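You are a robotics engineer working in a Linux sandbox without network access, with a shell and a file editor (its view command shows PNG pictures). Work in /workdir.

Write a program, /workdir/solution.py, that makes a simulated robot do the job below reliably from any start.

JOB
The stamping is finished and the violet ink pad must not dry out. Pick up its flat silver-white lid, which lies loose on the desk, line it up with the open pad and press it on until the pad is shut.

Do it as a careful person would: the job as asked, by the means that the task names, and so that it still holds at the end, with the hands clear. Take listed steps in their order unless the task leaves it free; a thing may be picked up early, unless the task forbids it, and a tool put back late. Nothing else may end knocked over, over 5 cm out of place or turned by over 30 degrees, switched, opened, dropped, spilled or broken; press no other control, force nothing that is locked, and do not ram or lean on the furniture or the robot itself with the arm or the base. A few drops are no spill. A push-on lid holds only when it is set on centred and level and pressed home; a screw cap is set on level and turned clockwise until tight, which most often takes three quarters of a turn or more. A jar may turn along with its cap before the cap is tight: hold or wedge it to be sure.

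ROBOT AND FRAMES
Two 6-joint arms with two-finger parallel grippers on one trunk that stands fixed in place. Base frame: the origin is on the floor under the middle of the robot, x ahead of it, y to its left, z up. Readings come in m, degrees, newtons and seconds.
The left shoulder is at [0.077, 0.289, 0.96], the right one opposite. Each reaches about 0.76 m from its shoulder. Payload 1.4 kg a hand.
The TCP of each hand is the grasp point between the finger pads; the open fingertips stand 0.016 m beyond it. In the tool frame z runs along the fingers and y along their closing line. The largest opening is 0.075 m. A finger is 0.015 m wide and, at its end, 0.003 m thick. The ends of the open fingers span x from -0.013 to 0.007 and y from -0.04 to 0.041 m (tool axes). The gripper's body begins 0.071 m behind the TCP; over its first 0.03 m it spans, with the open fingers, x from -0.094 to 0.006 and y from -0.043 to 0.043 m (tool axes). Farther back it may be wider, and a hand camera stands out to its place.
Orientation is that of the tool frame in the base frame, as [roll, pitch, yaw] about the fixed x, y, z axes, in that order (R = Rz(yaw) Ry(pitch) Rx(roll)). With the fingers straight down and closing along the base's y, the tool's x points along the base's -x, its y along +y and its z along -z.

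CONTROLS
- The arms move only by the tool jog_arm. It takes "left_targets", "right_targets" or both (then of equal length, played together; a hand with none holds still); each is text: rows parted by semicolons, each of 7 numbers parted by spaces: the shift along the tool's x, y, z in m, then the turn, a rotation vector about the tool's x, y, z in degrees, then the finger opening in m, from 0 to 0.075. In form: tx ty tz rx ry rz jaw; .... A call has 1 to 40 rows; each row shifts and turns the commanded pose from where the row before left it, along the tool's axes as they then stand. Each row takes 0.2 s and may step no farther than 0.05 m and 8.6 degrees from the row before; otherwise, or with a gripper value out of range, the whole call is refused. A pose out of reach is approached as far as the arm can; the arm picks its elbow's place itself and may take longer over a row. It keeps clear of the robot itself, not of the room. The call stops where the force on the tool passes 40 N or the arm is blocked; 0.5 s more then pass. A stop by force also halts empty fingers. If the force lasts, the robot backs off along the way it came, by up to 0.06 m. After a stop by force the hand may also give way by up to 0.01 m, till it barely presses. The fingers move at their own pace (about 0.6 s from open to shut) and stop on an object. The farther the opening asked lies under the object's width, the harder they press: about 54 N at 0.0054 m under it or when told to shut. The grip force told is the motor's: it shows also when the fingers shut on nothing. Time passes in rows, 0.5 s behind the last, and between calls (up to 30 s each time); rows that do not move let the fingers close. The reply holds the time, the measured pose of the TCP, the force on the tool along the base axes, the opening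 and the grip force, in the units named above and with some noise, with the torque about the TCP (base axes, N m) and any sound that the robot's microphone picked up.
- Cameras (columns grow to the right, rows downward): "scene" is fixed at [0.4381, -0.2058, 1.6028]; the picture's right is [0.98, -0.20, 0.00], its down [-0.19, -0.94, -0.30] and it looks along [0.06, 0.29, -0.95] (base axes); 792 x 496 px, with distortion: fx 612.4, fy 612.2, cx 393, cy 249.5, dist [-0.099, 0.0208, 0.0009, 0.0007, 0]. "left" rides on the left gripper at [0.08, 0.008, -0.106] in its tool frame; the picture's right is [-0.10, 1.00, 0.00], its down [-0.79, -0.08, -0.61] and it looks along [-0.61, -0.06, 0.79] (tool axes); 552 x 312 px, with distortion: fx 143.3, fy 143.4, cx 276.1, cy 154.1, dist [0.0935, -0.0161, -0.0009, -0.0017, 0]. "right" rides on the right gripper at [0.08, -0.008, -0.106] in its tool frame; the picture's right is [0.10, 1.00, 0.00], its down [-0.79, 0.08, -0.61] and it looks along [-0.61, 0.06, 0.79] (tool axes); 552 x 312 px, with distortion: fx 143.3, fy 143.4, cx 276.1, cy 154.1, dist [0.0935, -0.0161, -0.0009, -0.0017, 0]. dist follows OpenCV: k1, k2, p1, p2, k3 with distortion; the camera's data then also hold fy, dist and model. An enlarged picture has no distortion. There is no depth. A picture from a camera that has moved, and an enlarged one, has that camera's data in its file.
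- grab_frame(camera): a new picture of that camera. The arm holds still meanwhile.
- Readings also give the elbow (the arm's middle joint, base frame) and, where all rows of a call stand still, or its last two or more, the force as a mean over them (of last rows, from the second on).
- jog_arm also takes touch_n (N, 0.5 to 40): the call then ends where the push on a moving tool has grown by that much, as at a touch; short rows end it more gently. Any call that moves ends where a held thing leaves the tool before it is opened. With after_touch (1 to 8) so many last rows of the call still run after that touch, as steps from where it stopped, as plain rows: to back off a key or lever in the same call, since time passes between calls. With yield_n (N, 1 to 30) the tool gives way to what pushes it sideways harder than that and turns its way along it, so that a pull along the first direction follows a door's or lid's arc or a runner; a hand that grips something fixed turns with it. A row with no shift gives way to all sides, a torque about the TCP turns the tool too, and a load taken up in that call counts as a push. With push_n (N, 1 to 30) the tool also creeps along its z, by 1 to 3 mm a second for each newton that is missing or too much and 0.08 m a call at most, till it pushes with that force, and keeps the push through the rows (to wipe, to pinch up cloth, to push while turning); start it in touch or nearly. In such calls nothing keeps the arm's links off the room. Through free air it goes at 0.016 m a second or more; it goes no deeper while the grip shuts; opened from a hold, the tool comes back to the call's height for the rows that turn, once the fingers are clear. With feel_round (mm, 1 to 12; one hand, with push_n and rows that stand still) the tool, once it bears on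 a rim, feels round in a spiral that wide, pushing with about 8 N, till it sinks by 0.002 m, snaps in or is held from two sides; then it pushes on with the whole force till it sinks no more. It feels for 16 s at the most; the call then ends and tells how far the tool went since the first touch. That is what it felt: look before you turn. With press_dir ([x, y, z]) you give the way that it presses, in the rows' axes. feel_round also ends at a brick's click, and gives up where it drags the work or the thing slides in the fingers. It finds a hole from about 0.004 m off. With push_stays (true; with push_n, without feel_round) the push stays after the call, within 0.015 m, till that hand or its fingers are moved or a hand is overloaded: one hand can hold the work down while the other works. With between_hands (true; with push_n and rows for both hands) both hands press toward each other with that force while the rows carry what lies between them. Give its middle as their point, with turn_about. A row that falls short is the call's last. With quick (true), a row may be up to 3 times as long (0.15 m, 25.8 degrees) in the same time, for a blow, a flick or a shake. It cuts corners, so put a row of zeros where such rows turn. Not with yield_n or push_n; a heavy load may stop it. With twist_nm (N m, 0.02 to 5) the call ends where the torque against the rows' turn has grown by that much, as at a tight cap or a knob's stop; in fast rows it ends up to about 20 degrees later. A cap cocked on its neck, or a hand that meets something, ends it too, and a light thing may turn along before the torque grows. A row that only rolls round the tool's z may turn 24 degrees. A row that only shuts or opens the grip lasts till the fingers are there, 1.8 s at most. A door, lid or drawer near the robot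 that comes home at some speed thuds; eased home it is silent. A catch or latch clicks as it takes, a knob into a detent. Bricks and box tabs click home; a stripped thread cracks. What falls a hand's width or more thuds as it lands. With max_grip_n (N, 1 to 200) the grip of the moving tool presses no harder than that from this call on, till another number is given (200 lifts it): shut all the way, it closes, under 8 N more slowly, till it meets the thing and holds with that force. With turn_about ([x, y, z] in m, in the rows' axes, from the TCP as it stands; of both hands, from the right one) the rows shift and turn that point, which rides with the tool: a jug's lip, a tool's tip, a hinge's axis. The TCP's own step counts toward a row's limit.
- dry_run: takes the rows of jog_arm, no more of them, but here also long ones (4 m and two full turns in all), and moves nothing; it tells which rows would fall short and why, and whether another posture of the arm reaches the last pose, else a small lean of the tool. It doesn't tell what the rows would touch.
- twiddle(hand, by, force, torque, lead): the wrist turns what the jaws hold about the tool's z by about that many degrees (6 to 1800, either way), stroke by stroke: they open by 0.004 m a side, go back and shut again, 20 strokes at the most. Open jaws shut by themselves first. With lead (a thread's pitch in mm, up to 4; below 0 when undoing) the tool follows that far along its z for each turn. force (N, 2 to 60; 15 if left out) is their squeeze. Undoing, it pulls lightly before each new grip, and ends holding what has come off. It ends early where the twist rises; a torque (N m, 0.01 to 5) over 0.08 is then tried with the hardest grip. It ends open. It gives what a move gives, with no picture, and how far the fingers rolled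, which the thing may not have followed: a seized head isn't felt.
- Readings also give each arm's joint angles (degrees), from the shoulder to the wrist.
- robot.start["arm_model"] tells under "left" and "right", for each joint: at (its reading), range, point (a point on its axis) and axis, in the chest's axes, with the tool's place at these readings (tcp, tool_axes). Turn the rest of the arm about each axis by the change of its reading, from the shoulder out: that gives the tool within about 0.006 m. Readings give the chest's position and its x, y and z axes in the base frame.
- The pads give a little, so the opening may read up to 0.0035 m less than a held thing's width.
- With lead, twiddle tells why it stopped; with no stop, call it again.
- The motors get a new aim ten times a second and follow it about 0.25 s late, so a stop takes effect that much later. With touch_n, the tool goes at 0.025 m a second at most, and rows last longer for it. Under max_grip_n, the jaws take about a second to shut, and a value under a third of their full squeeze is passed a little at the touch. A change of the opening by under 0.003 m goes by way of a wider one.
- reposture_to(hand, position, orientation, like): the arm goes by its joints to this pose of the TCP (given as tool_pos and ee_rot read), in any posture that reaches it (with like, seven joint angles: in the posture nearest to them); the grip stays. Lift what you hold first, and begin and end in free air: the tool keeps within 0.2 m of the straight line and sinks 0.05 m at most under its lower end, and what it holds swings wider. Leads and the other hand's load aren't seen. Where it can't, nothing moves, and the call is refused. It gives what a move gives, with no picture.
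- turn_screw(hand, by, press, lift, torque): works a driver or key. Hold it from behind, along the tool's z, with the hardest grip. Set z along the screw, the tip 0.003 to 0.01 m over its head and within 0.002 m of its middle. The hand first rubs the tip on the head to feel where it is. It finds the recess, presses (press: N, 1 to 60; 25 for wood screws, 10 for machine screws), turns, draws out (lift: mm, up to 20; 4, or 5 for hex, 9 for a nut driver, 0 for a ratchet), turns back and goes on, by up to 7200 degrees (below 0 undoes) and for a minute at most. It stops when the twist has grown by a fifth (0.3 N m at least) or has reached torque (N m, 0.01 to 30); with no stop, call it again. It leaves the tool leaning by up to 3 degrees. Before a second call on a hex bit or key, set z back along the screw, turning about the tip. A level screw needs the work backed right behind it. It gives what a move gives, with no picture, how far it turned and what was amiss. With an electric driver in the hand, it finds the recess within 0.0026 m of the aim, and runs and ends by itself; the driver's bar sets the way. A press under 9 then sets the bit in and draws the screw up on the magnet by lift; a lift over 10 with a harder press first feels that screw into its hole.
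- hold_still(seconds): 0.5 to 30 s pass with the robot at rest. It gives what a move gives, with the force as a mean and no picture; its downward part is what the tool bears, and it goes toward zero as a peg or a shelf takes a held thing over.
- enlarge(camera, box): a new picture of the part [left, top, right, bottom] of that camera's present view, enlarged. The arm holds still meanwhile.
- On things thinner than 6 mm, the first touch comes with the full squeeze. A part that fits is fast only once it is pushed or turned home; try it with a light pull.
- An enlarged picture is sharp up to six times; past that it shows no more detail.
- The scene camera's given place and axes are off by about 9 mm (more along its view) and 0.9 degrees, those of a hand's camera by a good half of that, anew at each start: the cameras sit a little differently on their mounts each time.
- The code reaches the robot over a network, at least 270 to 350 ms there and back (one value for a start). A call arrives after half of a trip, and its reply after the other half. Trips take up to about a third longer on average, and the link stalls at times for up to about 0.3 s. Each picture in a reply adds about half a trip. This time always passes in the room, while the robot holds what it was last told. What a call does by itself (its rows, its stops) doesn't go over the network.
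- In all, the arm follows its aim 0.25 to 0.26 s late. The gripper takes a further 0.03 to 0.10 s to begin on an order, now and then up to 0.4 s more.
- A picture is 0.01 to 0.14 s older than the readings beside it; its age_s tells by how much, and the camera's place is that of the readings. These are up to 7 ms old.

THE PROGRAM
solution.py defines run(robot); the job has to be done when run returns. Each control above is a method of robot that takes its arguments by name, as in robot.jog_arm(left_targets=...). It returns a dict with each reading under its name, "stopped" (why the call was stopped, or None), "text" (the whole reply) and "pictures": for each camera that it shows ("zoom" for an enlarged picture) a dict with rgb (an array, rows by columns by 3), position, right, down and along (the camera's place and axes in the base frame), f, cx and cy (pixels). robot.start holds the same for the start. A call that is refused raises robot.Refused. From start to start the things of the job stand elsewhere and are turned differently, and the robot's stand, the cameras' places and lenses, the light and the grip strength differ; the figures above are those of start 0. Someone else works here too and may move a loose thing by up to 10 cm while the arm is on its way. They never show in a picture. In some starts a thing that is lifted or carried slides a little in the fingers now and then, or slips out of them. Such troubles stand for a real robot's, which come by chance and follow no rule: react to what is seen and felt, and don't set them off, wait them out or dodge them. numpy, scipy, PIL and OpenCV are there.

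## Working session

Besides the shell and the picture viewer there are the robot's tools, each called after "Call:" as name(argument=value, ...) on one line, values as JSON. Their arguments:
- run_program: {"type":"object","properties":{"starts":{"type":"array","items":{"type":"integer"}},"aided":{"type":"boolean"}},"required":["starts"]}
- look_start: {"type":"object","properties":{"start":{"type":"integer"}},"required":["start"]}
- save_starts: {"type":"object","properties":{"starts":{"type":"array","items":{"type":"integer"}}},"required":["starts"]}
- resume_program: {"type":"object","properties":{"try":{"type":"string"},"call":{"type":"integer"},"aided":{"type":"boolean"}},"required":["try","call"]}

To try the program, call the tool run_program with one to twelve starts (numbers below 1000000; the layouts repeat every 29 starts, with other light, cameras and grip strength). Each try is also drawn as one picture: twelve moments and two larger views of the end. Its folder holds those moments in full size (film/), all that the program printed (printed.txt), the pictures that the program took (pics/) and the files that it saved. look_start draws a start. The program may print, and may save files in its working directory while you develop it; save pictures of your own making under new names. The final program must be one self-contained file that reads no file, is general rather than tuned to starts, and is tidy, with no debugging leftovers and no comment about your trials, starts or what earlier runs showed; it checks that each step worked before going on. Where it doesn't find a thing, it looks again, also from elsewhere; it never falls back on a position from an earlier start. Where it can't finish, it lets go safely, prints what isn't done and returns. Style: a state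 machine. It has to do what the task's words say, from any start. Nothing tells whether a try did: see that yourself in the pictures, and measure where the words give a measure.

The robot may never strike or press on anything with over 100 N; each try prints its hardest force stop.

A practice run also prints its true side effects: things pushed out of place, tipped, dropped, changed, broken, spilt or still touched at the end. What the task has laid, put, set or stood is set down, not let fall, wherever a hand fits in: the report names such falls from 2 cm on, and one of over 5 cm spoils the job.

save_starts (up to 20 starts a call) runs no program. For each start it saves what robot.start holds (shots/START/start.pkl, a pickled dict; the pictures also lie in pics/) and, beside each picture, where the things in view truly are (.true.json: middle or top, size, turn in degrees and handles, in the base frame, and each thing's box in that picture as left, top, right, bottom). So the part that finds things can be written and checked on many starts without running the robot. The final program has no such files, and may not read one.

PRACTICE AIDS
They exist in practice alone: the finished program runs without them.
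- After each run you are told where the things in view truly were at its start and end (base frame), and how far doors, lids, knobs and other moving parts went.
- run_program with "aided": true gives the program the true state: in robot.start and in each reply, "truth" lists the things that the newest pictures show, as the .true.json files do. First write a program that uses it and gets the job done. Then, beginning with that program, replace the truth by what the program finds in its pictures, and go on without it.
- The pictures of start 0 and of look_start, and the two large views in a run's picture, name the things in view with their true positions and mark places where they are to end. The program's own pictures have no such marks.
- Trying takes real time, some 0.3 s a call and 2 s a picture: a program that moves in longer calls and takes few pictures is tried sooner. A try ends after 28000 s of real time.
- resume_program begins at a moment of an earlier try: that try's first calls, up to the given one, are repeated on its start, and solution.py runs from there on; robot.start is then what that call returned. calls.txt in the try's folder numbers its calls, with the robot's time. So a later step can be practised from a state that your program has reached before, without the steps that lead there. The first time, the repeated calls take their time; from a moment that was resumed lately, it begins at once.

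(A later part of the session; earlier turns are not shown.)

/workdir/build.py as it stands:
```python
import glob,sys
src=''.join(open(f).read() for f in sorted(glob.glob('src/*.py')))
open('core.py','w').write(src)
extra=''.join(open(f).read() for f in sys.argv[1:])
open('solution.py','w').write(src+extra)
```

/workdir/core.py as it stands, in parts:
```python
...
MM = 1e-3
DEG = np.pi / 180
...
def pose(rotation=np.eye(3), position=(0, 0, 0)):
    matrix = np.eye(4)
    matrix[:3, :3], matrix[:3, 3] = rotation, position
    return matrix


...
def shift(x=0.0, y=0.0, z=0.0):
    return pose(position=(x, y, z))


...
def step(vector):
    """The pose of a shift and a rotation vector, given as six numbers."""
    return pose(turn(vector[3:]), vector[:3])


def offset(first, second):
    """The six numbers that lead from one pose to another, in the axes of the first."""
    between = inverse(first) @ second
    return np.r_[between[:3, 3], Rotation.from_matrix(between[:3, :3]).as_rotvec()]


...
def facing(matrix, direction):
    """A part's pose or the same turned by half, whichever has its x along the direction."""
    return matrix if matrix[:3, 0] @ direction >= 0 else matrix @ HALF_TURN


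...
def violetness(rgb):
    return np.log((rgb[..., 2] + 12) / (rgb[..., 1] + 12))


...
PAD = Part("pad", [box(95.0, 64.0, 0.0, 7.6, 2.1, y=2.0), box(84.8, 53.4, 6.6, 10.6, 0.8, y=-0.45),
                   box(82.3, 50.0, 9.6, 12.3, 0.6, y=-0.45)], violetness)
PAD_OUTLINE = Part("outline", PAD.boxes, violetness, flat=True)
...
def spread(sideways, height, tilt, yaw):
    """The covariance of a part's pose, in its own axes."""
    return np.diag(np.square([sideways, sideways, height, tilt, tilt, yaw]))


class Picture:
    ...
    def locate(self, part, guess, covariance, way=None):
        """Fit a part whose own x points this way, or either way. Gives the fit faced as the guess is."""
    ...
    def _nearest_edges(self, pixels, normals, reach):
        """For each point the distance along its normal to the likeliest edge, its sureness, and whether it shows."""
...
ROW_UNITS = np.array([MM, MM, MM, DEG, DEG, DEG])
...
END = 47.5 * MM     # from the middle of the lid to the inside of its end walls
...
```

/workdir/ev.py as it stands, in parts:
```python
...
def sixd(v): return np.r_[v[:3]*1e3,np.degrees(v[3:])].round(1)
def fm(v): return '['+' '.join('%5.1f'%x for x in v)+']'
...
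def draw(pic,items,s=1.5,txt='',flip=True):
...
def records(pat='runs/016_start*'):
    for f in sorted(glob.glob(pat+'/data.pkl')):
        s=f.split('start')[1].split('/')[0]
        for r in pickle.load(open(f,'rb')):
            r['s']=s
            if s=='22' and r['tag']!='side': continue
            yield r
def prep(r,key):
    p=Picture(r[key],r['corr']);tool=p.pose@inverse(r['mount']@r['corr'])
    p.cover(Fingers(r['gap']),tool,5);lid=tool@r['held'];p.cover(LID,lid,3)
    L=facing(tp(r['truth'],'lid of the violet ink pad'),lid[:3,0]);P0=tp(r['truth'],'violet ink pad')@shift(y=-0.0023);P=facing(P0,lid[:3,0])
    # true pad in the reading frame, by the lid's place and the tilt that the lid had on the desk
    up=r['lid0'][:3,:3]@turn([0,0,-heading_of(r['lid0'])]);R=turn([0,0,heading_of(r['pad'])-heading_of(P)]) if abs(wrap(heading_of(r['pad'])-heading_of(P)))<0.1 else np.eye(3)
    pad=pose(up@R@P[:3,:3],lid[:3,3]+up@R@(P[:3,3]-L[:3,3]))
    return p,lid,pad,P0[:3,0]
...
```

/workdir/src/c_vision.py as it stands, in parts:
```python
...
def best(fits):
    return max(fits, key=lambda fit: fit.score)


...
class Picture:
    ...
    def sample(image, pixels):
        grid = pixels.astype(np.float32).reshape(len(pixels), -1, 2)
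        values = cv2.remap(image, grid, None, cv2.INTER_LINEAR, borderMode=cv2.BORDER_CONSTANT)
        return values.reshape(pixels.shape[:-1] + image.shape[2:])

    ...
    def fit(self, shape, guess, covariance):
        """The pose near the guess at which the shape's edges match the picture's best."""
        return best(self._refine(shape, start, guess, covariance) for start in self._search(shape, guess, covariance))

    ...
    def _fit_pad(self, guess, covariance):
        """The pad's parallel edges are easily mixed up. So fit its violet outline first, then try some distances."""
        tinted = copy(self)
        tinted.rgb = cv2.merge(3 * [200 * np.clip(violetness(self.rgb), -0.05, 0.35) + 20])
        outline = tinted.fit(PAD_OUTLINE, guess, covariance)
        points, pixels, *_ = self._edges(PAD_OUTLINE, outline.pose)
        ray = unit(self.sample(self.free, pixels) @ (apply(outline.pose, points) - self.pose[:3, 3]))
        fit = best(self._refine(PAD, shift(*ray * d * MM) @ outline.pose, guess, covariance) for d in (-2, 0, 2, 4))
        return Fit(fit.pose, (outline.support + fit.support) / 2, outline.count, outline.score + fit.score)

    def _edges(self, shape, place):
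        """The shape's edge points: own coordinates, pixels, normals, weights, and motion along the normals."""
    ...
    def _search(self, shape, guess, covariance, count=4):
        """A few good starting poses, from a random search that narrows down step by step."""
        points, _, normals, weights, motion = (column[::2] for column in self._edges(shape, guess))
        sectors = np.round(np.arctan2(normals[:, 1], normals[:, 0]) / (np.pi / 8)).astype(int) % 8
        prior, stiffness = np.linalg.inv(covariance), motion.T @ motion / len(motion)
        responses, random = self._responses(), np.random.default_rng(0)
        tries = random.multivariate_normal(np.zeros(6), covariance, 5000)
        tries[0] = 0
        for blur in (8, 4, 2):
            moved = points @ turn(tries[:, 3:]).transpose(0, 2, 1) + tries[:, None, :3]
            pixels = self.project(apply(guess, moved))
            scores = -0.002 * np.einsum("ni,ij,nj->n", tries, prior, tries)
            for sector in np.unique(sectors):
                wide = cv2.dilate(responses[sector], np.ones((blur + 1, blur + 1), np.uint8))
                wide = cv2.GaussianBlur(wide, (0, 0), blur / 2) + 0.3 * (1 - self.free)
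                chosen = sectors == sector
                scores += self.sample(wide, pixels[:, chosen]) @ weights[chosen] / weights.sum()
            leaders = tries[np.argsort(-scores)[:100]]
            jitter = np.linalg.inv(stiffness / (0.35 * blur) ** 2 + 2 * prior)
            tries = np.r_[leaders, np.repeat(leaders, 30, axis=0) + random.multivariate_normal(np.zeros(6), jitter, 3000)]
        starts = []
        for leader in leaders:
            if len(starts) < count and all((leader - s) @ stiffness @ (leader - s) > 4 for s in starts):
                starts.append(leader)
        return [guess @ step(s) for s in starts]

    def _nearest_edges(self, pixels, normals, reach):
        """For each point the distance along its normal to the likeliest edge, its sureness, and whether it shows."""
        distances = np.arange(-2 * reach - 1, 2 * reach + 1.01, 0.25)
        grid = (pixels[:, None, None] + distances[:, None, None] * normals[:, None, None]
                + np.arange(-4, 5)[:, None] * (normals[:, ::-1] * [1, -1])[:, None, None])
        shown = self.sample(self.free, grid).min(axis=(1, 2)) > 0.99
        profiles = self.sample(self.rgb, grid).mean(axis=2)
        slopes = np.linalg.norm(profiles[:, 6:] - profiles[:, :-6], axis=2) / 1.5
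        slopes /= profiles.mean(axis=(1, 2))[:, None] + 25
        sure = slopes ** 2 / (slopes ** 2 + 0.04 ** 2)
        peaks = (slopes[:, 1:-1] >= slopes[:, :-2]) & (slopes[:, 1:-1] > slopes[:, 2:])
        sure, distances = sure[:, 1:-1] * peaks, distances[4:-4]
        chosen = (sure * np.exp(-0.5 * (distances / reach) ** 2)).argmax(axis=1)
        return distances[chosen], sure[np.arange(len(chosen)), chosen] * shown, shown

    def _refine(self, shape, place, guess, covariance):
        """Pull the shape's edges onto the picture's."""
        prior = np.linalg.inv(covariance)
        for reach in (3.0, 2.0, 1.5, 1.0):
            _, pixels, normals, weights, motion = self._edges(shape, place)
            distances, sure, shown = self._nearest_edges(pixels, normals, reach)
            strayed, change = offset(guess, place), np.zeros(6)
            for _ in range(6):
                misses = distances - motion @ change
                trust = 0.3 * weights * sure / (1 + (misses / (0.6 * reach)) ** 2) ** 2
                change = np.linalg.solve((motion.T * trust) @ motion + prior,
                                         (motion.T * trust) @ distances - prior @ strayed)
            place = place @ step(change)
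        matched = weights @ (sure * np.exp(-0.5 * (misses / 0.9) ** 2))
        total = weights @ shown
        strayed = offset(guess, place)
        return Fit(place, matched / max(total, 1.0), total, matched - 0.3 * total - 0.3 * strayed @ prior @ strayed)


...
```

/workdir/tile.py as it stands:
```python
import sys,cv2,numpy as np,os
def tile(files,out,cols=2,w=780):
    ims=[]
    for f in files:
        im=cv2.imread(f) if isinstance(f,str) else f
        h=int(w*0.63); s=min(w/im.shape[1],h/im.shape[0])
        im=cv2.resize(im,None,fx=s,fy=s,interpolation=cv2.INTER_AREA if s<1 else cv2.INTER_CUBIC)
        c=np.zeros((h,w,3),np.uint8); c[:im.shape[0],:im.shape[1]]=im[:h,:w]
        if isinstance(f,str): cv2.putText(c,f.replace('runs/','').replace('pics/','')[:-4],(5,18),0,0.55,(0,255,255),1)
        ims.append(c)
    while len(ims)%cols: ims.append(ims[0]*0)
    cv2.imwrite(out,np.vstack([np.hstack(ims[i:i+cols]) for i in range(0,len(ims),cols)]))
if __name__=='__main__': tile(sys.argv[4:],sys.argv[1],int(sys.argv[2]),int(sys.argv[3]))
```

Call:
run_program(starts=[0], aided=true)

```text
start 0: the program ran to its end; ended at 49 s after 30 calls; force stops 0; side effects: none; picture: runs/020_start0/film.png
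truly, at the start (base frame, m): violet ink pad middle [0.657, -0.058, 0.766], turned 33.0 degrees; lid of the violet ink pad middle [0.53, 0.03, 0.766], turned -90.0 degrees; teal smile stamp middle [0.553, -0.173, 0.782], turned -90.0 degrees; pink wink stamp middle [0.588, -0.165, 0.782], turned -50.0 degrees; half stamped sheet middle [0.573, -0.291, 0.76], its own corners [[0.413, -0.205, 0.76], [0.439, -0.414, 0.76], [0.734, -0.377, 0.76], [0.708, -0.169, 0.761]], 100% lying open; cream heart stamp middle [0.621, -0.159, 0.782], turned -100.0 degrees; cover of the cream stamp middle [0.621, -0.159, 0.763], turned -100.0 degrees
truly, at the end (base frame, m): violet ink pad middle [0.699, 0.011, 0.766], turned 38.0 degrees; lid of the violet ink pad middle [0.53, 0.03, 0.766], turned -90.0 degrees; pink wink stamp middle [0.588, -0.165, 0.782], turned -50.0 degrees; teal smile stamp middle [0.553, -0.173, 0.782], turned -90.0 degrees; cream heart stamp middle [0.621, -0.159, 0.782], turned -100.0 degrees; cover of the cream stamp middle [0.621, -0.159, 0.763], turned -100.0 degrees; half stamped sheet middle [0.573, -0.291, 0.76], its own corners [[0.413, -0.205, 0.76], [0.439, -0.414, 0.76], [0.734, -0.377, 0.76], [0.708, -0.169, 0.761]], 100% lying open
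8 err [ -1.9   3.7 -10.6] F [-2.1  1.4 -1.8] elbow 54.6 | 
0.665 room 21 err [1.7 2.3 8.8] F [-11.2   4.8   0.1] elbow 47.8 | 
  dn room 23 err [ 2.8  1.7 10. ] F [-1.7  1.6  1.6] elbow 48.5 | 
  up room 21 err [ -2.8   3.6 -11.1] F [-3.4  1.5 -2.3] elbow 47.9 | 
0.672 room 15 err [ 3.8  1.1 13.2] F [-8.4  4.9  1. ] elbow 41.7 | 
  dn room 18 err [ 3.5  0.4 10.5] F [ 2.9 -1.2  1.2] elbow 42.6 | 
  up room 15 err [ -1.6   3.3 -10.7] F [-10.3   4.3  -1.2] elbow 41.8 | 
0.678 room 9 err [ 3.3  0.8 11.3] F [-6.1  3.3  0.9] elbow 35.3 | 
  dn room 12 err [ 1.6  1.9 10. ] F [-8.9  4.3  1.5] elbow 38.6 | 
  up room 9 err [-0.   2.1 -2.1] F [ 1.1 -0.1 -0.8] elbow 36.2 | 
0.685 room -2 err [ 3.4  1.1 10.8] F [-1.   1.1  0.9] elbow 24.9 | 
  dn room 3 err [ 2.   0.7 10.7] F [ 5.6 -2.1  1.8] elbow 29.5 | 
  up room -2 err [ 0.7  2.1 -1.1] F [0.7 0.4 0.4] elbow 24.7 | 
0.7 room -18 err [-9.   7.5  8.2] F [-4.4  3.4  1.8] elbow 17.9 | 
  dn room -17 err [-14.6  10.1 -11.1] F [-0.5  0.3  0.5] elbow 25.0 | 
  up room -18 err [-12.9   9.5  -9.4] F [ 2.6 -0.4 -3.5] elbow 20.4 | 
0.66 room 25 err [-13.8   7.5  -8.8] F [11.2 -5.2 -0.4] elbow 59.4 | 
  dn room 27 err [-9.5  5.9  9.6] F [-0.7  1.   1.5] elbow 60.3 | 
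  up room 25 err [-15.6   8.4 -12.2] F [-1.5  1.3 -2. ] elbow 59.7 | 
0.6 room 55 err [-14.1   7.3  -7.8] F [ 7.  -2.8 -1.2] elbow 85.5 | 
  dn room 56 err [-9.1  5.3  9.4] F [ 0.2 -0.1  2.6] elbow 86.4 | 
  up room 55 err [-15.9   8.8 -13.4] F [ 0.1 -1.3 -2.5] elbow 86.4 | 
['stopped', 'text', 'time', 'left_tool_pos', 'left_ee_rot', 'left_force', 'left_moment', 'left_finger_gap', 'left_grip_force', 'left_joint angles', 'left_elbow', 'right_tool_pos', 'right_ee_rot', 'right_force', 'right_moment', 'right_finger_gap', 'right_grip_force', 'right_joint angles', 'right_elbow', "left joints allow a turn about the tool's z of", 'chest position', 'chest axes', 'truth', 'pictures']
time: 48.8
left_tool_pos: [0.5486, 0.03, 0.8245]
left_ee_rot: [-179.3, 46.8, 123.9]
left_force: [0.1, -1.3, -2.5]
left_moment: [0.01, -0.09, 0.04]
left_finger_gap: 0.075
left_grip_force: 0.0
left_joint angles: [23.7, 45.6, 0.0, 86.4, 6.4, 66.4, -23.6]
left_elbow: [0.2513, 0.2161, 1.145]
right_tool_pos: [0.1975, -0.2787, 0.9955]
right_ee_rot: [-180.0, 0.0, -175.3]
right_force: [1.6, 0.8, 1.1]
right_moment: [0.03, -0.01, -0.05]
right_finger_gap: 0.075
right_grip_force: 0.1
right_joint angles: [7.8, -19.5, 0.0, 117.1, 82.3, 90.0, 3.1]
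right_elbow: [-0.007, -0.3091, 1.2088]
left joints allow a tur
```

```bash
cd /workdir && sed -n '59,92p' runs/018_start17/log.txt | grep -v " lid " | cut -c1-125; python3 tile.py mine/a.png 2 640 runs/018_start17/d03[1-4].jpg
```

```text
CARRY t=147
   31 pad [589.1 -15.1 769.9 3.4 1.8 -46.6] s0.15 n53 WALL [22.5 -32.9 33.6 -1.2 0.9 49.3] T[-10.3 -3.2 30.0 3.0] 
   32 pad [584.3 -2.9 773.7 1.9 -3.8 49.7] s0.12 n59 WALL [11.3 17.1 30.6 -0.6 1.6 -47.1] T[-10.3 -3.2 30.0 3.0] 
   34 pad [599.1 -6.0 772.5 4.3 -2.2 2.4] s0.96 n35 WALL [-60.8 70.1 36.8 -1.1 1.5 -0.1] T[-62.4 72.7 38.0 2.0] 
ALIGN t=163
   35 pad [599.4 -12.4 776.9 4.4 -1.6 3.3] s0.75 n36 WALL [-0.9 7.5 23.0 0.1 -0.6 -0.9] T[-5.7 8.6 28.0 1.0] 
   36 pad [599.3 -12.6 777.4 4.3 -1.5 3.4] s0.73 n36 WALL [-0.4 1.0 26.4 -0.0 -0.2 0.1] T[-6.0 2.6 32.0 2.0] 
   37 pad [598.6 -12.6 776.6 4.3 -1.6 3.4] s0.82 n26 WALL [-7.3 -0.7 17.3 -0.2 -1.5 -0.1] T[-12.0 1.9 22.0 1.0] 
   38 pad [598.5 -12.6 776.4 4.3 -1.7 3.4] s0.86 n26 WALL [-6.9 -0.4 15.9 -0.0 -1.1 -0.1] T[-12.0 1.9 21.0 1.0] 
SEAT t=179
TRIAL tip6.2 | hov[-6.9 -0.5 16.9 -0.0 -1.1 -0.1] T[-12.0 1.9 21.0 1.0] F0 p0 | down[7.3 2.6 4.8 0.3] T[0.2 5.3 10.0 2.0] F1 
CARRY t=190
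   41 pad [604.6 -12.6 773.0 4.3 1.7 -32.9] s0.09 n18 WALL [0.4 -37.4 33.7 -1.3 0.7 36.6] T[-14.3 -1.7 33.0 3.0] 
   43 pad [599.1 -5.6 773.3 4.2 -2.2 3.0] s0.96 n56 WALL [-64.7 68.9 41.8 -0.4 1.9 0.4] T[-66.3 72.1 43.0 2.0] 
ALIGN t=206
   44 pad [600.1 -12.0 777.5 4.3 -1.6 4.0] s0.77 n35 WALL [-0.4 7.1 22.8 0.2 -1.1 -0.7] T[-5.6 8.7 29.0 1.0] 
   45 pad [600.3 -12.2 778.3 4.3 -1.5 4.0] s0.76 n35 WALL [0.4 1.8 26.6 0.2 -0.4 0.1] T[-4.9 3.6 33.0 2.0] 
   46 pad [599.1 -12.2 776.9 4.3 -1.6 4.0] s0.85 n26 WALL [-7.2 -0.9 17.3 -0.0 -1.1 0.1] T[-12.0 2.1 22.0 1.0] 
   47 pad [599.0 -12.2 776.8 4.3 -1.7 4.0] s0.84 n26 WALL [-6.8 -0.2 17.0 -0.4 -1.3 -0.2] T[-12.0 2.1 22.0 1.0] 
SEAT t=221
```

View /workdir/mine/a.png

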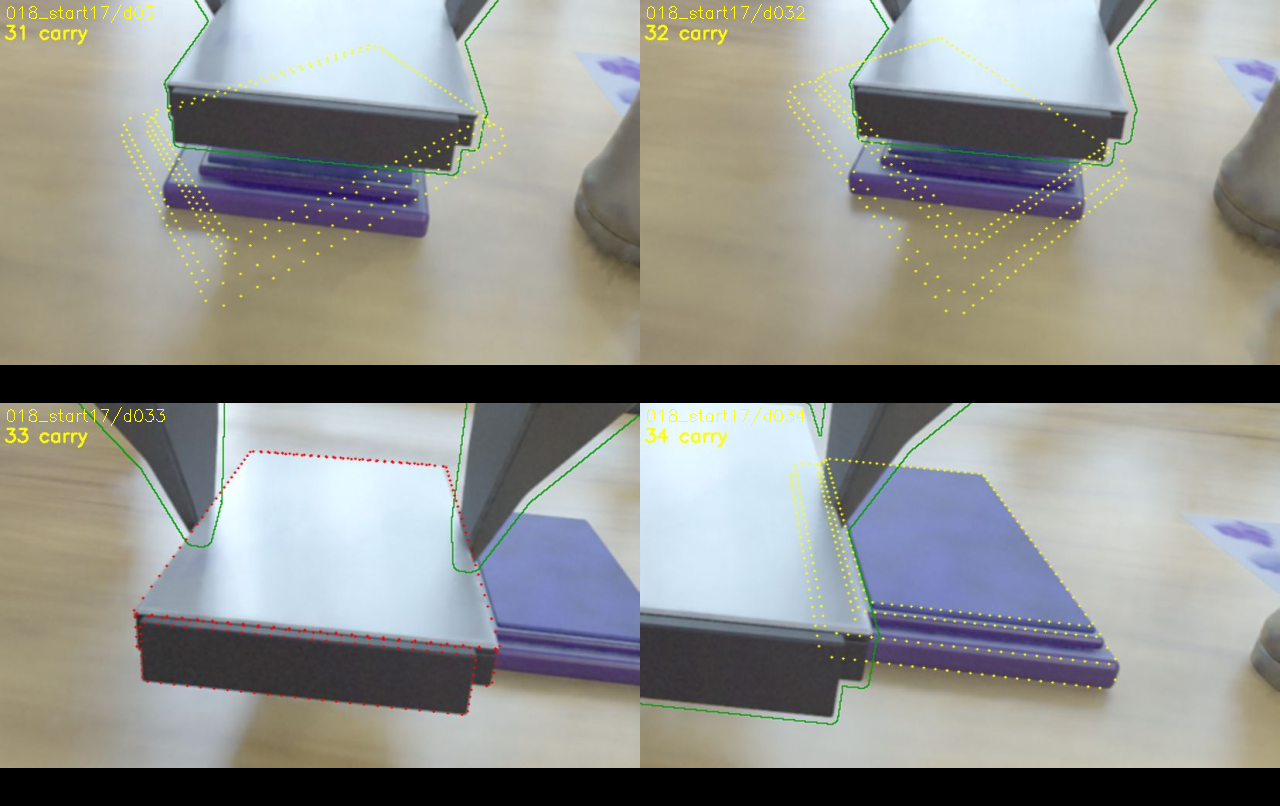

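```bash
cd /workdir && python3 tile.py mine/a.png 2 800 runs/018_start17/d035.jpg runs/018_start17/d036.jpg runs/018_start17/d019.jpg runs/018_start17/d038.jpg; ls runs/018_start17/pics | sed -n '1,6p'; ls runs/018_start17/pics | wc -l; cat ev.py
```

```text
000_left.json
000_left.png
000_right.json
000_right.png
000_scene.json
000_scene.png
228
import pickle,sys,glob
from core import *
np.set_printoptions(precision=1,suppress=True,linewidth=200)
def sixd(v): return np.r_[v[:3]*1e3,np.degrees(v[3:])].round(1)
def fm(v): return '['+' '.join('%5.1f'%x for x in v)+']'
def tp(truth,name):
    t=[t for t in truth if t['name']==name][0]
    return level(np.array(t['centre'])-[0,0,0.006],np.radians(t['yaw']+90))
def draw(pic,items,s=1.5,txt='',flip=True):
    im=(255*np.clip(pic.rgb[:,:,::-1]/max(150,np.percentile(pic.rgb,99)),0,1)**0.5).astype(np.uint8)
    im[cv2.morphologyEx(pic.free,cv2.MORPH_GRADIENT,np.ones((2,2)))>0]=(0,160,0)
    im=cv2.resize(im,None,fx=s,fy=s,interpolation=cv2.INTER_CUBIC)
    for sh,T,*col in items:
        for u in pic._edges(sh,T)[1]:
            if abs(u).max()<3000: cv2.circle(im,tuple(np.round((u*s+(s-1)/2)*16).astype(int).tolist()),18,col[0] if col else (0,0,255),-1,cv2.LINE_AA,4)
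    if flip: im=im[::-1,::-1].copy()
    cv2.putText(im,txt,(5,50),0,0.8,(0,255,255),2)
    return im
def records(pat='runs/016_start*'):
    for f in sorted(glob.glob(pat+'/data.pkl')):
        s=f.split('start')[1].split('/')[0]
        for r in pickle.load(open(f,'rb')):
            r['s']=s
            if s=='22' and r['tag']!='side': continue
            yield r
def prep(r,key):
    p=Picture(r[key],r['corr']);tool=p.pose@inverse(r['mount']@r['corr'])
    p.cover(Fingers(r['gap']),tool,5);lid=tool@r['held'];p.cover(LID,lid,3)
    L=facing(tp(r['truth'],'lid of the violet ink pad'),lid[:3,0]);P0=tp(r['truth'],'violet ink pad')@shift(y=-0.0023);P=facing(P0,lid[:3,0])
    # true pad in the reading frame, by the lid's place and the tilt that the lid had on the desk
    up=r['lid0'][:3,:3]@turn([0,0,-heading_of(r['lid0'])]);R=turn([0,0,heading_of(r['pad'])-heading_of(P)]) if abs(wrap(heading_of(r['pad'])-heading_of(P)))<0.1 else np.eye(3)
    pad=pose(up@R@P[:3,:3],lid[:3,3]+up@R@(P[:3,3]-L[:3,3]))
    return p,lid,pad,P0[:3,0]
if __name__=='__main__':
    rng=np.random.default_rng(1);ims=[]
    for r in records():
        if r['tag'] not in ('side',50,28): continue
        p,lid,pad,way=prep(r,'near')
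        f=p.locate(PAD,pad,spread(3*MM,3*MM,2*DEG,3*DEG),way)
        print(r['s'],r['tag'],fm(sixd(offset(pad,f.pose))),'s%.2f n%d'%(f.support,f.count))
        own=facing(f.pose,way);cv2.imwrite('mine/e_%s_%s.jpg'%(r['s'],r['tag']),draw(p,[(PAD,own,(0,255,255))],txt='%s %s'%(r['s'],r['tag'])))
```

View /workdir/mine/a.png

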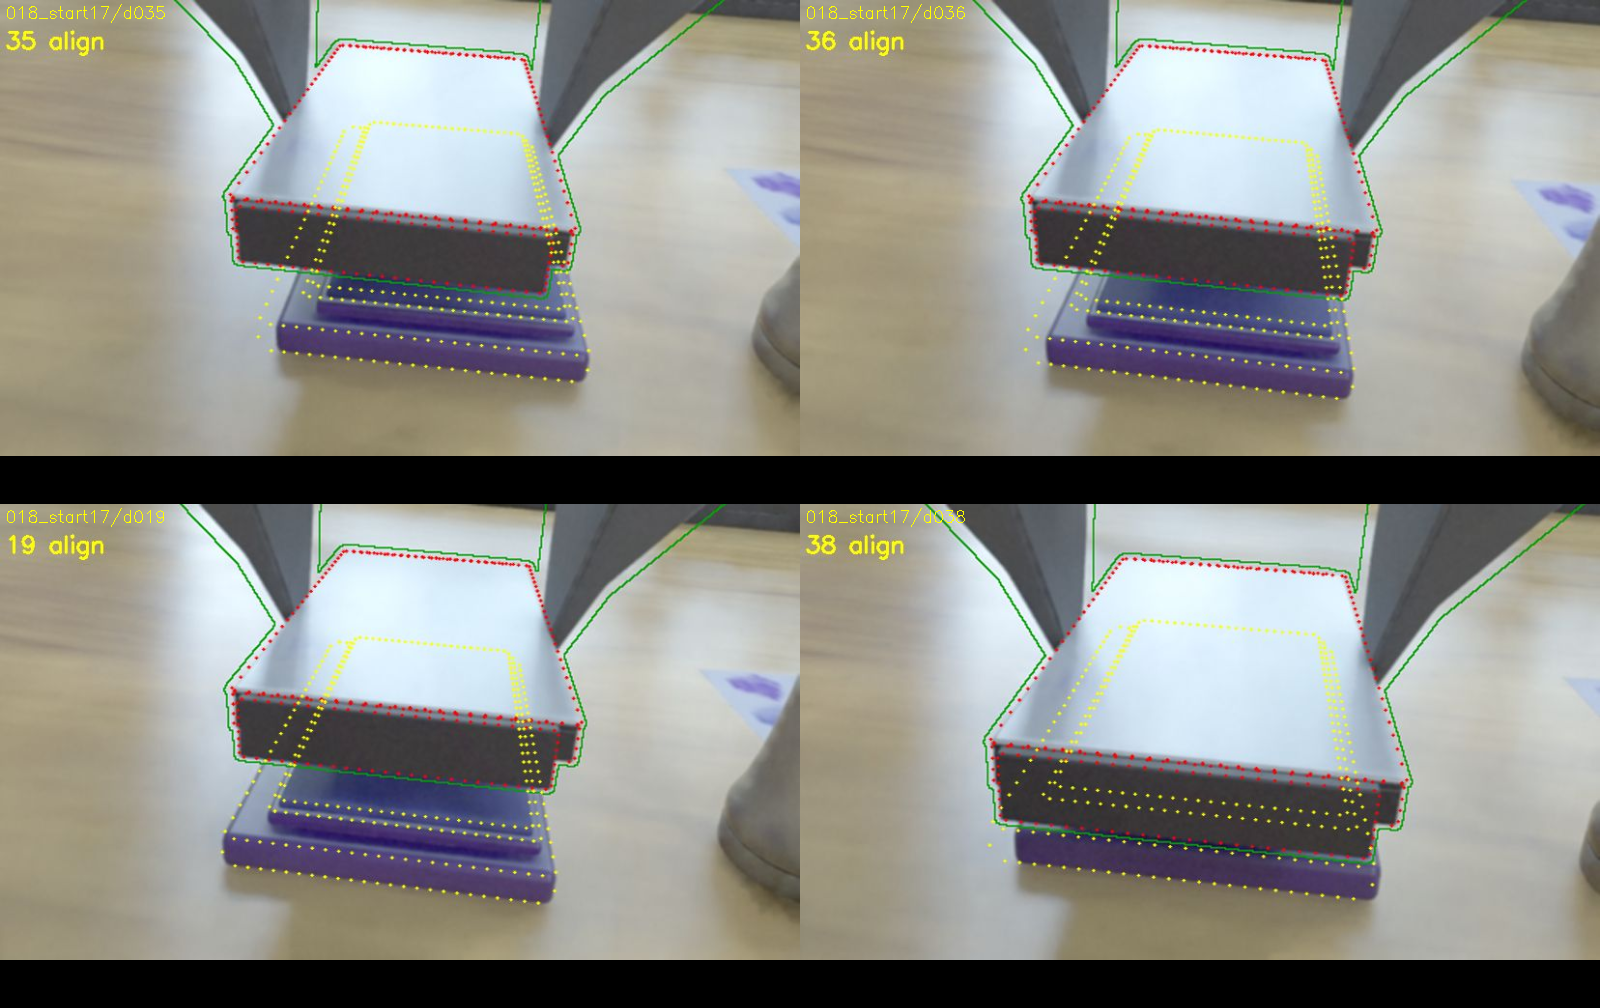

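```bash
cd /workdir && python3 build.py && cat t33.py; python3 - <<'E'
from ev import *
from collections import Counter
print(Counter((r['s'],r['tag']) for r in records()))
E
```

```text
from ev import *
rng=np.random.default_rng(0);res={}
for r in records():
    p,lid,pad,way=prep(r,'near');tag=r['tag']
    if tag=='side': continue
    es=[]
    for k in range(3):
        g=pad@step(rng.normal(size=6)*np.array([1.5,1.5,1.5,.7,.7,1])*ROW_UNITS)
        f=p.locate(PAD,g,spread(3*MM,3*MM,1.5*DEG,2*DEG),way);es.append(sixd(offset(pad@shift(-END),f.pose@shift(-END))))
    res.setdefault(tag,[]).append((r['s'],np.mean(es,0),np.std(es,0),f.support,f.count))
for tag,v in res.items():
    print(tag,'mean',fm(np.mean([x[1] for x in v],0)),'sd',fm(np.std([x[1] for x in v],0)),'rep',fm(np.mean([x[2] for x in v],0)),'s',np.round([x[3] for x in v],2).tolist(),'n',[int(x[4]) for x in v])
for x in res[28]: print(x[0],fm(x[1]))
Counter({('21', 'side'): 2, ('21', 50): 2, ('21', 38): 2, ('21', 28): 2, ('21', 20): 2, ('21', 14): 2, ('22', 'side'): 2, ('13', 'side'): 1, ('13', 50): 1, ('13', 38): 1, ('13', 28): 1, ('13', 20): 1, ('13', 14): 1, ('15', 'side'): 1, ('15', 50): 1, ('15', 38): 1, ('15', 28): 1, ('15', 20): 1, ('15', 14): 1, ('27', 'side'): 1, ('27', 50): 1, ('27', 38): 1, ('27', 28): 1, ('27', 20): 1, ('27', 14): 1, ('39', 'side'): 1, ('39', 50): 1, ('39', 38): 1, ('39', 28): 1, ('39', 20): 1, ('39', 14): 1, ('4', 'side'): 1, ('4', 50): 1, ('4', 38): 1, ('4', 28): 1, ('4', 20): 1, ('4', 14): 1, ('8', 'side'): 1, ('8', 50): 1, ('8', 38): 1, ('8', 28): 1, ('8', 20): 1, ('8', 14): 1})
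```

```bash
cd /workdir && cat > t44.py <<'E'
from ev import *
import time
rng=np.random.default_rng(0);res={};t0=time.time();n=0
for r in records():
    tag=r['tag']
    if tag not in (28,20,14): continue
    p,lid,pad,way=prep(r,'near')
    ref=p.locate(PAD,pad,spread(2*MM,2*MM,1*DEG,1*DEG),way).pose
    for k in range(6):
        d=2 if k%2 else 3
        g=ref@step(rng.normal(size=6)*np.array([4,4,3,.7,.7,1.5])*ROW_UNITS)
        f=p.locate(PAD,g,spread(MM,MM,0.4*DEG,0.6*DEG)*d**2,way);e=sixd(offset(ref@shift(-END),f.pose@shift(-END)));n+=1
        res.setdefault(tag,[]).append(np.linalg.norm(e[:3]))
for tag,v in res.items(): v=np.array(v);print(tag,'n',len(v),'median %.2f'%np.median(v),'>1.5:',(v>1.5).sum(),'>3:',(v>3).sum())
print((time.time()-t0)/n)
E
python3 t44.py
```

```text
28 n 48 median 0.59 >1.5: 19 >3: 12
20 n 48 median 2.04 >1.5: 27 >3: 22
14 n 48 median 2.06 >1.5: 28 >3: 19
0.5708568476968341
```

```bash
cd /workdir && cp src/c_vision.py mine/c_vision_018.py && python3 - <<'E'
p='src/c_vision.py'
s=open(p).read()
s=s.replace('''        points, _, normals, weights, motion = (column[::2] for column in self._edges(shape, guess))
''','''        points, pixels, normals, weights, motion = (column[::2] for column in self._edges(shape, guess))
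        weights = weights / max(weights @ self.sample(self.free, pixels), 10)
''')
s=s.replace("@ weights[chosen] / weights.sum()","@ weights[chosen]")
open(p,'w').write(s)
E
python3 build.py && python3 t44.py
python3 - <<'E'
p='/workdir/src/c_vision.py'
s=open(p).read()
s=s.replace('''        outline = tinted.fit(PAD_OUTLINE, guess, covariance)
''','''        outline = tinted.fit(PAD_OUTLINE, guess, covariance)
        outline = best([outline, tinted._refine(PAD_OUTLINE, outline.pose, guess, covariance, (24, 12, 6, 3, 1.5, 1))])
''')
s=s.replace('''def _refine(self, shape, place, guess, covariance):''','''def _refine(self, shape, place, guess, covariance, reaches=(3, 2, 1.5, 1)):''')
s=s.replace("for reach in (3.0, 2.0, 1.5, 1.0):","for reach in reaches:")
s=s.replace('''        shown = self.sample(self.free, grid).min(axis=(1, 2)) > 0.99
''','''        free = self.sample(self.free, grid).min(axis=2) > 0.99
        shown = free[:, abs(distances) < 7].all(axis=1)
''')
s=s.replace("sure, distances = sure[:, 1:-1] * peaks, distances[4:-4]","sure, distances = sure[:, 1:-1] * peaks * free[:, :-8] * free[:, 8:], distances[4:-4]")
open(p,'w').write(s)
E
cd /workdir && python3 build.py && python3 t44.py
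```

```text
28 n 48 median 0.62 >1.5: 18 >3: 11
20 n 48 median 2.22 >1.5: 27 >3: 21
14 n 48 median 2.26 >1.5: 27 >3: 20
0.5661362475819058
28 n 48 median 0.60 >1.5: 18 >3: 11
20 n 48 median 2.22 >1.5: 27 >3: 21
14 n 48 median 2.11 >1.5: 27 >3: 19
0.6872624291314019
```

```bash
cd /workdir && cat > t45.py <<'E'
from ev import *
rng=np.random.default_rng(0);ims=[]
for r in records():
    tag=r['tag']
    if tag not in (28,20): continue
    p,lid,pad,way=prep(r,'near')
    R=p.locate(PAD,pad,spread(2*MM,2*MM,1*DEG,1*DEG),way);ref=R.pose
    for k in range(2):
        d=3
        g=ref@step(rng.normal(size=6)*np.array([4,4,3,.7,.7,1.5])*ROW_UNITS);cov=spread(MM,MM,0.4*DEG,0.6*DEG)*d**2
        f=p.locate(PAD,g,cov,way);e=sixd(offset(ref@shift(-END),f.pose@shift(-END)))
        if np.linalg.norm(e[:3])>2:
            t=copy(p);t.rgb=cv2.merge(3*[200*np.clip(violetness(p.rgb),-0.05,0.35)+20])
            own=lambda T:facing(T,way)
            o=t.fit(PAD_OUTLINE,own(g),cov);o2=t._refine(PAD_OUTLINE,own(ref),own(g),cov)
            print(r['s'],tag,'g',fm(sixd(offset(ref,g))[:3]),'e',fm(e),'s%.2f/%.2f n%d'%(f.support,R.support,f.count),'outl',fm(sixd(offset(own(ref),o.pose))[:3]),'%.1f vs %.1f'%(o.score,o2.score),fm(sixd(offset(own(ref),o2.pose))[:3]))
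            if len(ims)<6: ims.append(cv2.resize(draw(t,[(PAD_OUTLINE,o.pose,(0,255,255)),(PAD_OUTLINE,own(ref),(0,0,255))],txt='%s %s'%(r['s'],tag)),(760,430)))
cv2.imwrite('mine/a.png',np.vstack([np.hstack(ims[i:i+2]) for i in (0,2,4)]))
E
python3 t45.py
```

```text
21 20 g [  6.3   5.3   1.9] e [  3.4   0.7  -2.6  -0.3  -0.6  -0.2] s0.82/0.86 n34 outl [  0.3   0.1   0.0] 19.9 vs 19.8 [  0.4   0.1   0.0]
21 20 g [ -1.1   6.3  -1.3] e [  2.0   0.5  -1.4   0.4   0.2   0.7] s0.82/0.84 n36 outl [ -1.3   0.9   0.6] 22.6 vs 19.9 [  0.1   0.5  -0.3]
27 28 g [  0.6  -2.3  -4.0] e [  1.2   0.2  -2.0  -0.7   0.5  -0.3] s0.71/0.71 n32 outl [ -1.4  -0.2  -3.0] 16.6 vs 16.2 [ -1.4  -0.2  -3.0]
27 20 g [ -9.0   1.5  -1.7] e [ -1.9  -0.4   2.9   0.3   0.5   0.3] s0.84/0.80 n29 outl [  2.3  -0.0   2.7] 15.8 vs 15.7 [  1.9   0.2   2.2]
27 20 g [  2.8  -3.0   4.3] e [ -1.6  -0.6   2.4   0.6   0.3   0.5] s0.85/0.80 n28 outl [  1.7   0.1   2.0] 17.1 vs 16.9 [  1.7   0.1   2.0]
39 20 g [ -9.5   4.9   1.0] e [ -3.4  -1.6   3.9   0.7   0.6   0.7] s0.76/0.84 n31 outl [ -3.7  -1.2   3.7] 14.8 vs 15.0 [ -3.7  -1.2   3.7]
4 28 g [  1.3  -1.4  -5.7] e [  2.1  -1.3  -4.0   0.3  -0.0  -0.1] s0.80/0.82 n33 outl [ -2.8   1.5  -4.8] 17.7 vs 17.2 [ -2.4  -1.6  -4.1]
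4 28 g [ -1.2   0.3  -2.5] e [  1.1  -0.8  -2.0  -0.5  -0.1  -0.5] s0.85/0.82 n34 outl [  0.5   0.5   1.0] 22.0 vs 21.7 [  0.5   0.5   1.0]
4 20 g [ -2.1  -0.9   5.4] e [ -2.3   1.0   4.2  -0.6  -0.2  -0.4] s0.86/0.91 n31 outl [  2.6  -0.8   4.8] 17.7 vs 17.8 [  2.6  -0.8   4.8]
8 20 g [ -1.9   5.6   1.1] e [ -2.1   1.4   2.3  -0.5  -1.1  -0.5] s0.73/0.84 n30 outl [  2.0  -0.9   3.2] 16.1 vs 16.0 [  2.0  -0.9   3.2]
```

View /workdir/mine/a.png

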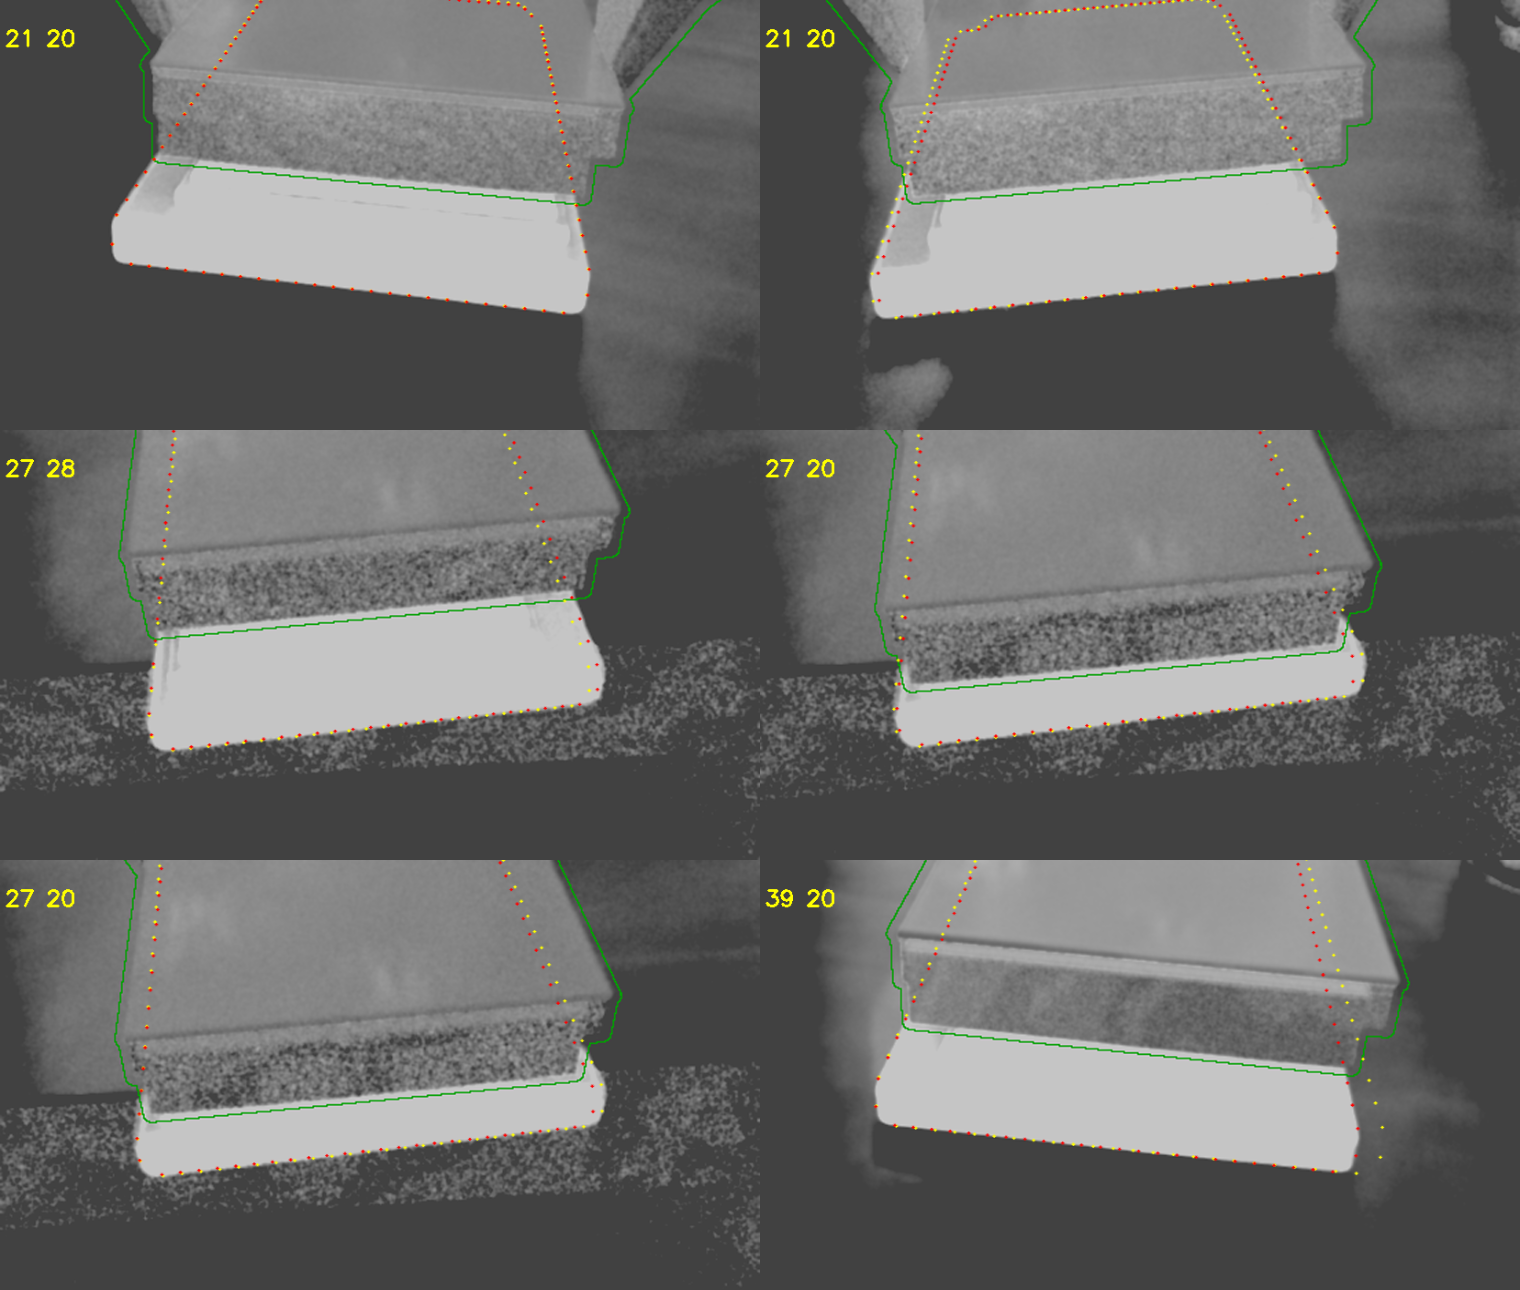

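```bash
cd /workdir && cat > t46.py <<'E'
from ev import *
for r in records():
    if (r['s'],r['tag'])!=('39',20): continue
    p,lid,pad,way=prep(r,'near')
    ref=facing(p.locate(PAD,pad,spread(2*MM,2*MM,1*DEG,1*DEG),way).pose,way)
    t=copy(p);t.rgb=cv2.merge(3*[200*np.clip(violetness(p.rgb),-0.05,0.35)+20])
    pts,pix,nor,w,mo=t._edges(PAD_OUTLINE,ref)
    d,su,sh=t._nearest_edges(pix,nor,3)
    np.set_printoptions(precision=2)
    for i in np.nonzero(sh)[0]: print(pts[i]*1e3,pix[i].round(),nor[i],w[i],d[i],su[i].round(2),mo[i,:3]/1e3)
    g=ref@shift(-0.0095,0.0049,0.001)
    for rs in ((3,),(3,2),(3,2,1.5),(3,2,1.5,1)):
        f=t._refine(PAD_OUTLINE,ref,g,spread(MM,MM,0.4*DEG,0.6*DEG)*9,rs);print(fm(sixd(offset(ref,f.pose))),f.score)
E
python3 t46.py
```

```text
[-44.6  -29.91   6.1 ] [117. 118.] [-0.98  0.22] 1.0 -0.25 1.0 [-0.   -5.41  1.75]
[-40.72 -29.91   6.1 ] [121. 135.] [-0.98  0.22] 1.0 0.0 1.0 [-0.   -5.23  1.7 ]
[-44.6   33.86   6.24] [466. 154.] [-0.91 -0.41] 1.0 0.0 0.99 [-0.   -5.01 -2.02]
[-40.72  33.86   6.24] [459. 170.] [-0.91 -0.41] 1.0 0.0 0.99 [-0.   -4.86 -1.96]
[-36.84  33.86   6.24] [452. 184.] [-0.91 -0.41] 1.0 0.0 0.99 [-0.   -4.71 -1.9 ]
[-46.97 -27.1    0.7 ] [135.  86.] [-0.11  0.99] 1.0 0.5 1.0 [ 4.74 -0.    4.09]
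[-46.97 -24.57   0.7 ] [150.  88.] [-0.11  0.99] 1.0 0.5 1.0 [4.73 0.   4.08]
[-46.97 -22.04   0.7 ] [164.  89.] [-0.11  0.99] 1.0 0.5 1.0 [ 4.72 -0.    4.08]
[-46.97 -19.51   0.7 ] [178.  91.] [-0.11  0.99] 1.0 0.75 1.0 [4.71 0.   4.07]
[-46.97 -16.98   0.7 ] [192.  92.] [-0.11  0.99] 1.0 0.75 1.0 [4.71 0.   4.07]
[-46.97 -14.45   0.7 ] [207.  94.] [-0.11  0.99] 1.0 0.5 1.0 [4.7  0.   4.06]
[-46.97 -11.92   0.7 ] [221.  95.] [-0.11  0.99] 1.0 0.25 1.0 [4.69 0.   4.05]
[-46.97  -9.39   0.7 ] [235.  97.] [-0.11  0.99] 1.0 0.25 1.0 [ 4.68 -0.    4.05]
[-46.97  -6.86   0.7 ] [249.  98.] [-0.11  0.99] 1.0 0.0 1.0 [4.68 0.   4.04]
[-46.97  -4.33   0.7 ] [263. 100.] [-0.11  0.99] 1.0 -0.25 1.0 [ 4.67 -0.    4.03]
[-46.97  -1.8    0.7 ] [276. 101.] [-0.11  0.99] 1.0 -0.25 1.0 [4.66 0.   4.03]
[-46.97   0.73   0.7 ] [290. 103.] [-0.11  0.99] 1.0 -0.25 1.0 [4.66 0.   4.02]
[-46.97   3.27   0.7 ] [304. 104.] [-0.11  0.99] 1.0 -0.25 1.0 [4.65 0.   4.02]
[-46.97   5.8    0.7 ] [318. 105.] [-0.11  0.99] 1.0 -0.25 1.0 [ 4.64 -0.    4.01]
[-46.97   8.33   0.7 ] [332. 107.] [-0.11  0.99] 1.0 -0.25 1.0 [ 4.64 -0.    4.  ]
[-46.97  10.86   0.7 ] [345. 108.] [-0.11  0.99] 1.0 0.0 1.0 [4.63 0.   4.  ]
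[-46.97  13.39   0.7 ] [359. 110.] [-0.11  0.99] 1.0 0.0 1.0 [4.62 0.   3.99]
[-46.97  15.92   0.7 ] [373. 111.] [-0.11  0.99] 1.0 0.0 1.0 [4.61 0.   3.99]
[-46.97  18.45   0.7 ] [386. 113.] [-0.11  0.99] 1.0 -0.25 1.0 [ 4.61 -0.    3.98]
[-46.97  20.98   0.7 ] [400. 114.] [-0.11  0.99] 1.0 0.0 1.0 [4.6  0.   3.97]
[-46.97  23.51   0.7 ] [413. 116.] [-0.11  0.99] 1.0 0.0 1.0 [ 4.59 -0.    3.97]
[-46.97  26.04   0.7 ] [427. 117.] [-0.11  0.99] 1.0 0.0 1.0 [4.59 0.   3.96]
[-46.97  28.57   0.7 ] [440. 119.] [-0.11  0.99] 1.0 0.0 1.0 [ 4.58 -0.    3.96]
[-46.97  31.1    0.7 ] [454. 120.] [-0.11  0.99] 1.0 0.0 1.0 [4.57 0.   3.95]
[-46.04 -29.9    2.9 ] [119.  98.] [-0.98 -0.21] 1.0 -1.5 0.99 [-1.98 -5.68  0.  ]
[-46.19  33.85   2.9 ] [467. 134.] [-1.    0.09] 1.0 0.75 1.0 [ 2.26 -5.2   0.  ]
[  0.0   0.2   0.0   0.1  -0.0   0.3] 15.768581087063952
[ -0.1   0.2   0.1   0.1   0.0   0.2] 15.467100598045182
[ -0.3   0.2   0.3   0.1   0.0   0.3] 14.450289977466712
[ -4.8   4.9   5.1  -0.0   0.5   0.1] 12.664501262592548
```

```bash
cd /workdir && cat >> t46.py <<'E'
    f=t._refine(PAD_OUTLINE,ref,g,spread(MM,MM,0.4*DEG,0.6*DEG)*9,(3,2,1.5))
    pts,pix,nor,w,mo=t._edges(PAD_OUTLINE,f.pose)
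    d,su,sh=t._nearest_edges(pix,nor,1)
    for i in np.nonzero(sh&(abs(nor[:,0])>.5))[0]: print(pts[i]*1e3,pix[i].round(),d[i],su[i].round(2))
    print(d[sh],su[sh])
E
python3 t46.py | tail -16
```

```text
[-46.97  28.57   0.7 ] [440. 119.] [-0.11  0.99] 1.0 0.0 1.0 [ 4.58 -0.    3.96]
[-46.97  31.1    0.7 ] [454. 120.] [-0.11  0.99] 1.0 0.0 1.0 [4.57 0.   3.95]
[-46.04 -29.9    2.9 ] [119.  98.] [-0.98 -0.21] 1.0 -1.5 0.99 [-1.98 -5.68  0.  ]
[-46.19  33.85   2.9 ] [467. 134.] [-1.    0.09] 1.0 0.75 1.0 [ 2.26 -5.2   0.  ]
[  0.0   0.2   0.0   0.1  -0.0   0.3] 15.768581087063952
[ -0.1   0.2   0.1   0.1   0.0   0.2] 15.467100598045182
[ -0.3   0.2   0.3   0.1   0.0   0.3] 14.450289977466712
[ -4.8   4.9   5.1  -0.0   0.5   0.1] 12.664501262592548
[-44.6  -29.91   6.12] [117. 118.] -0.75 1.0
[-40.72 -29.91   6.12] [121. 135.] -0.5 1.0
[-44.6   33.87   6.23] [466. 154.] 0.5 0.99
[-40.72  33.87   6.23] [459. 169.] 0.5 0.99
[-36.84  33.87   6.23] [453. 184.] 0.75 0.99
[-46.06 -29.89   2.9 ] [118.  98.] -2.0 1.0
[-46.18  33.85   2.9 ] [468. 133.] 1.5 1.0
[-0.75 -0.5   0.5   0.5   0.75  0.    0.    0.    0.25  0.25  0.    0.    0.   -0.25 -0.5  -0.5  -0.25 -0.25  0.    0.    0.    0.25  0.    0.    0.25  0.25  0.25  0.25  0.25 -2.    1.5 ] [1.   1.   0.99 0.99 0.99 1.   1.   1.   1.   1.   1.   1.   1.   1.   1.   1.   1.   1.   1.   1.   1.   1.   1.   1.   1.   1.   1.   1.   1.   1.   1.  ]
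```

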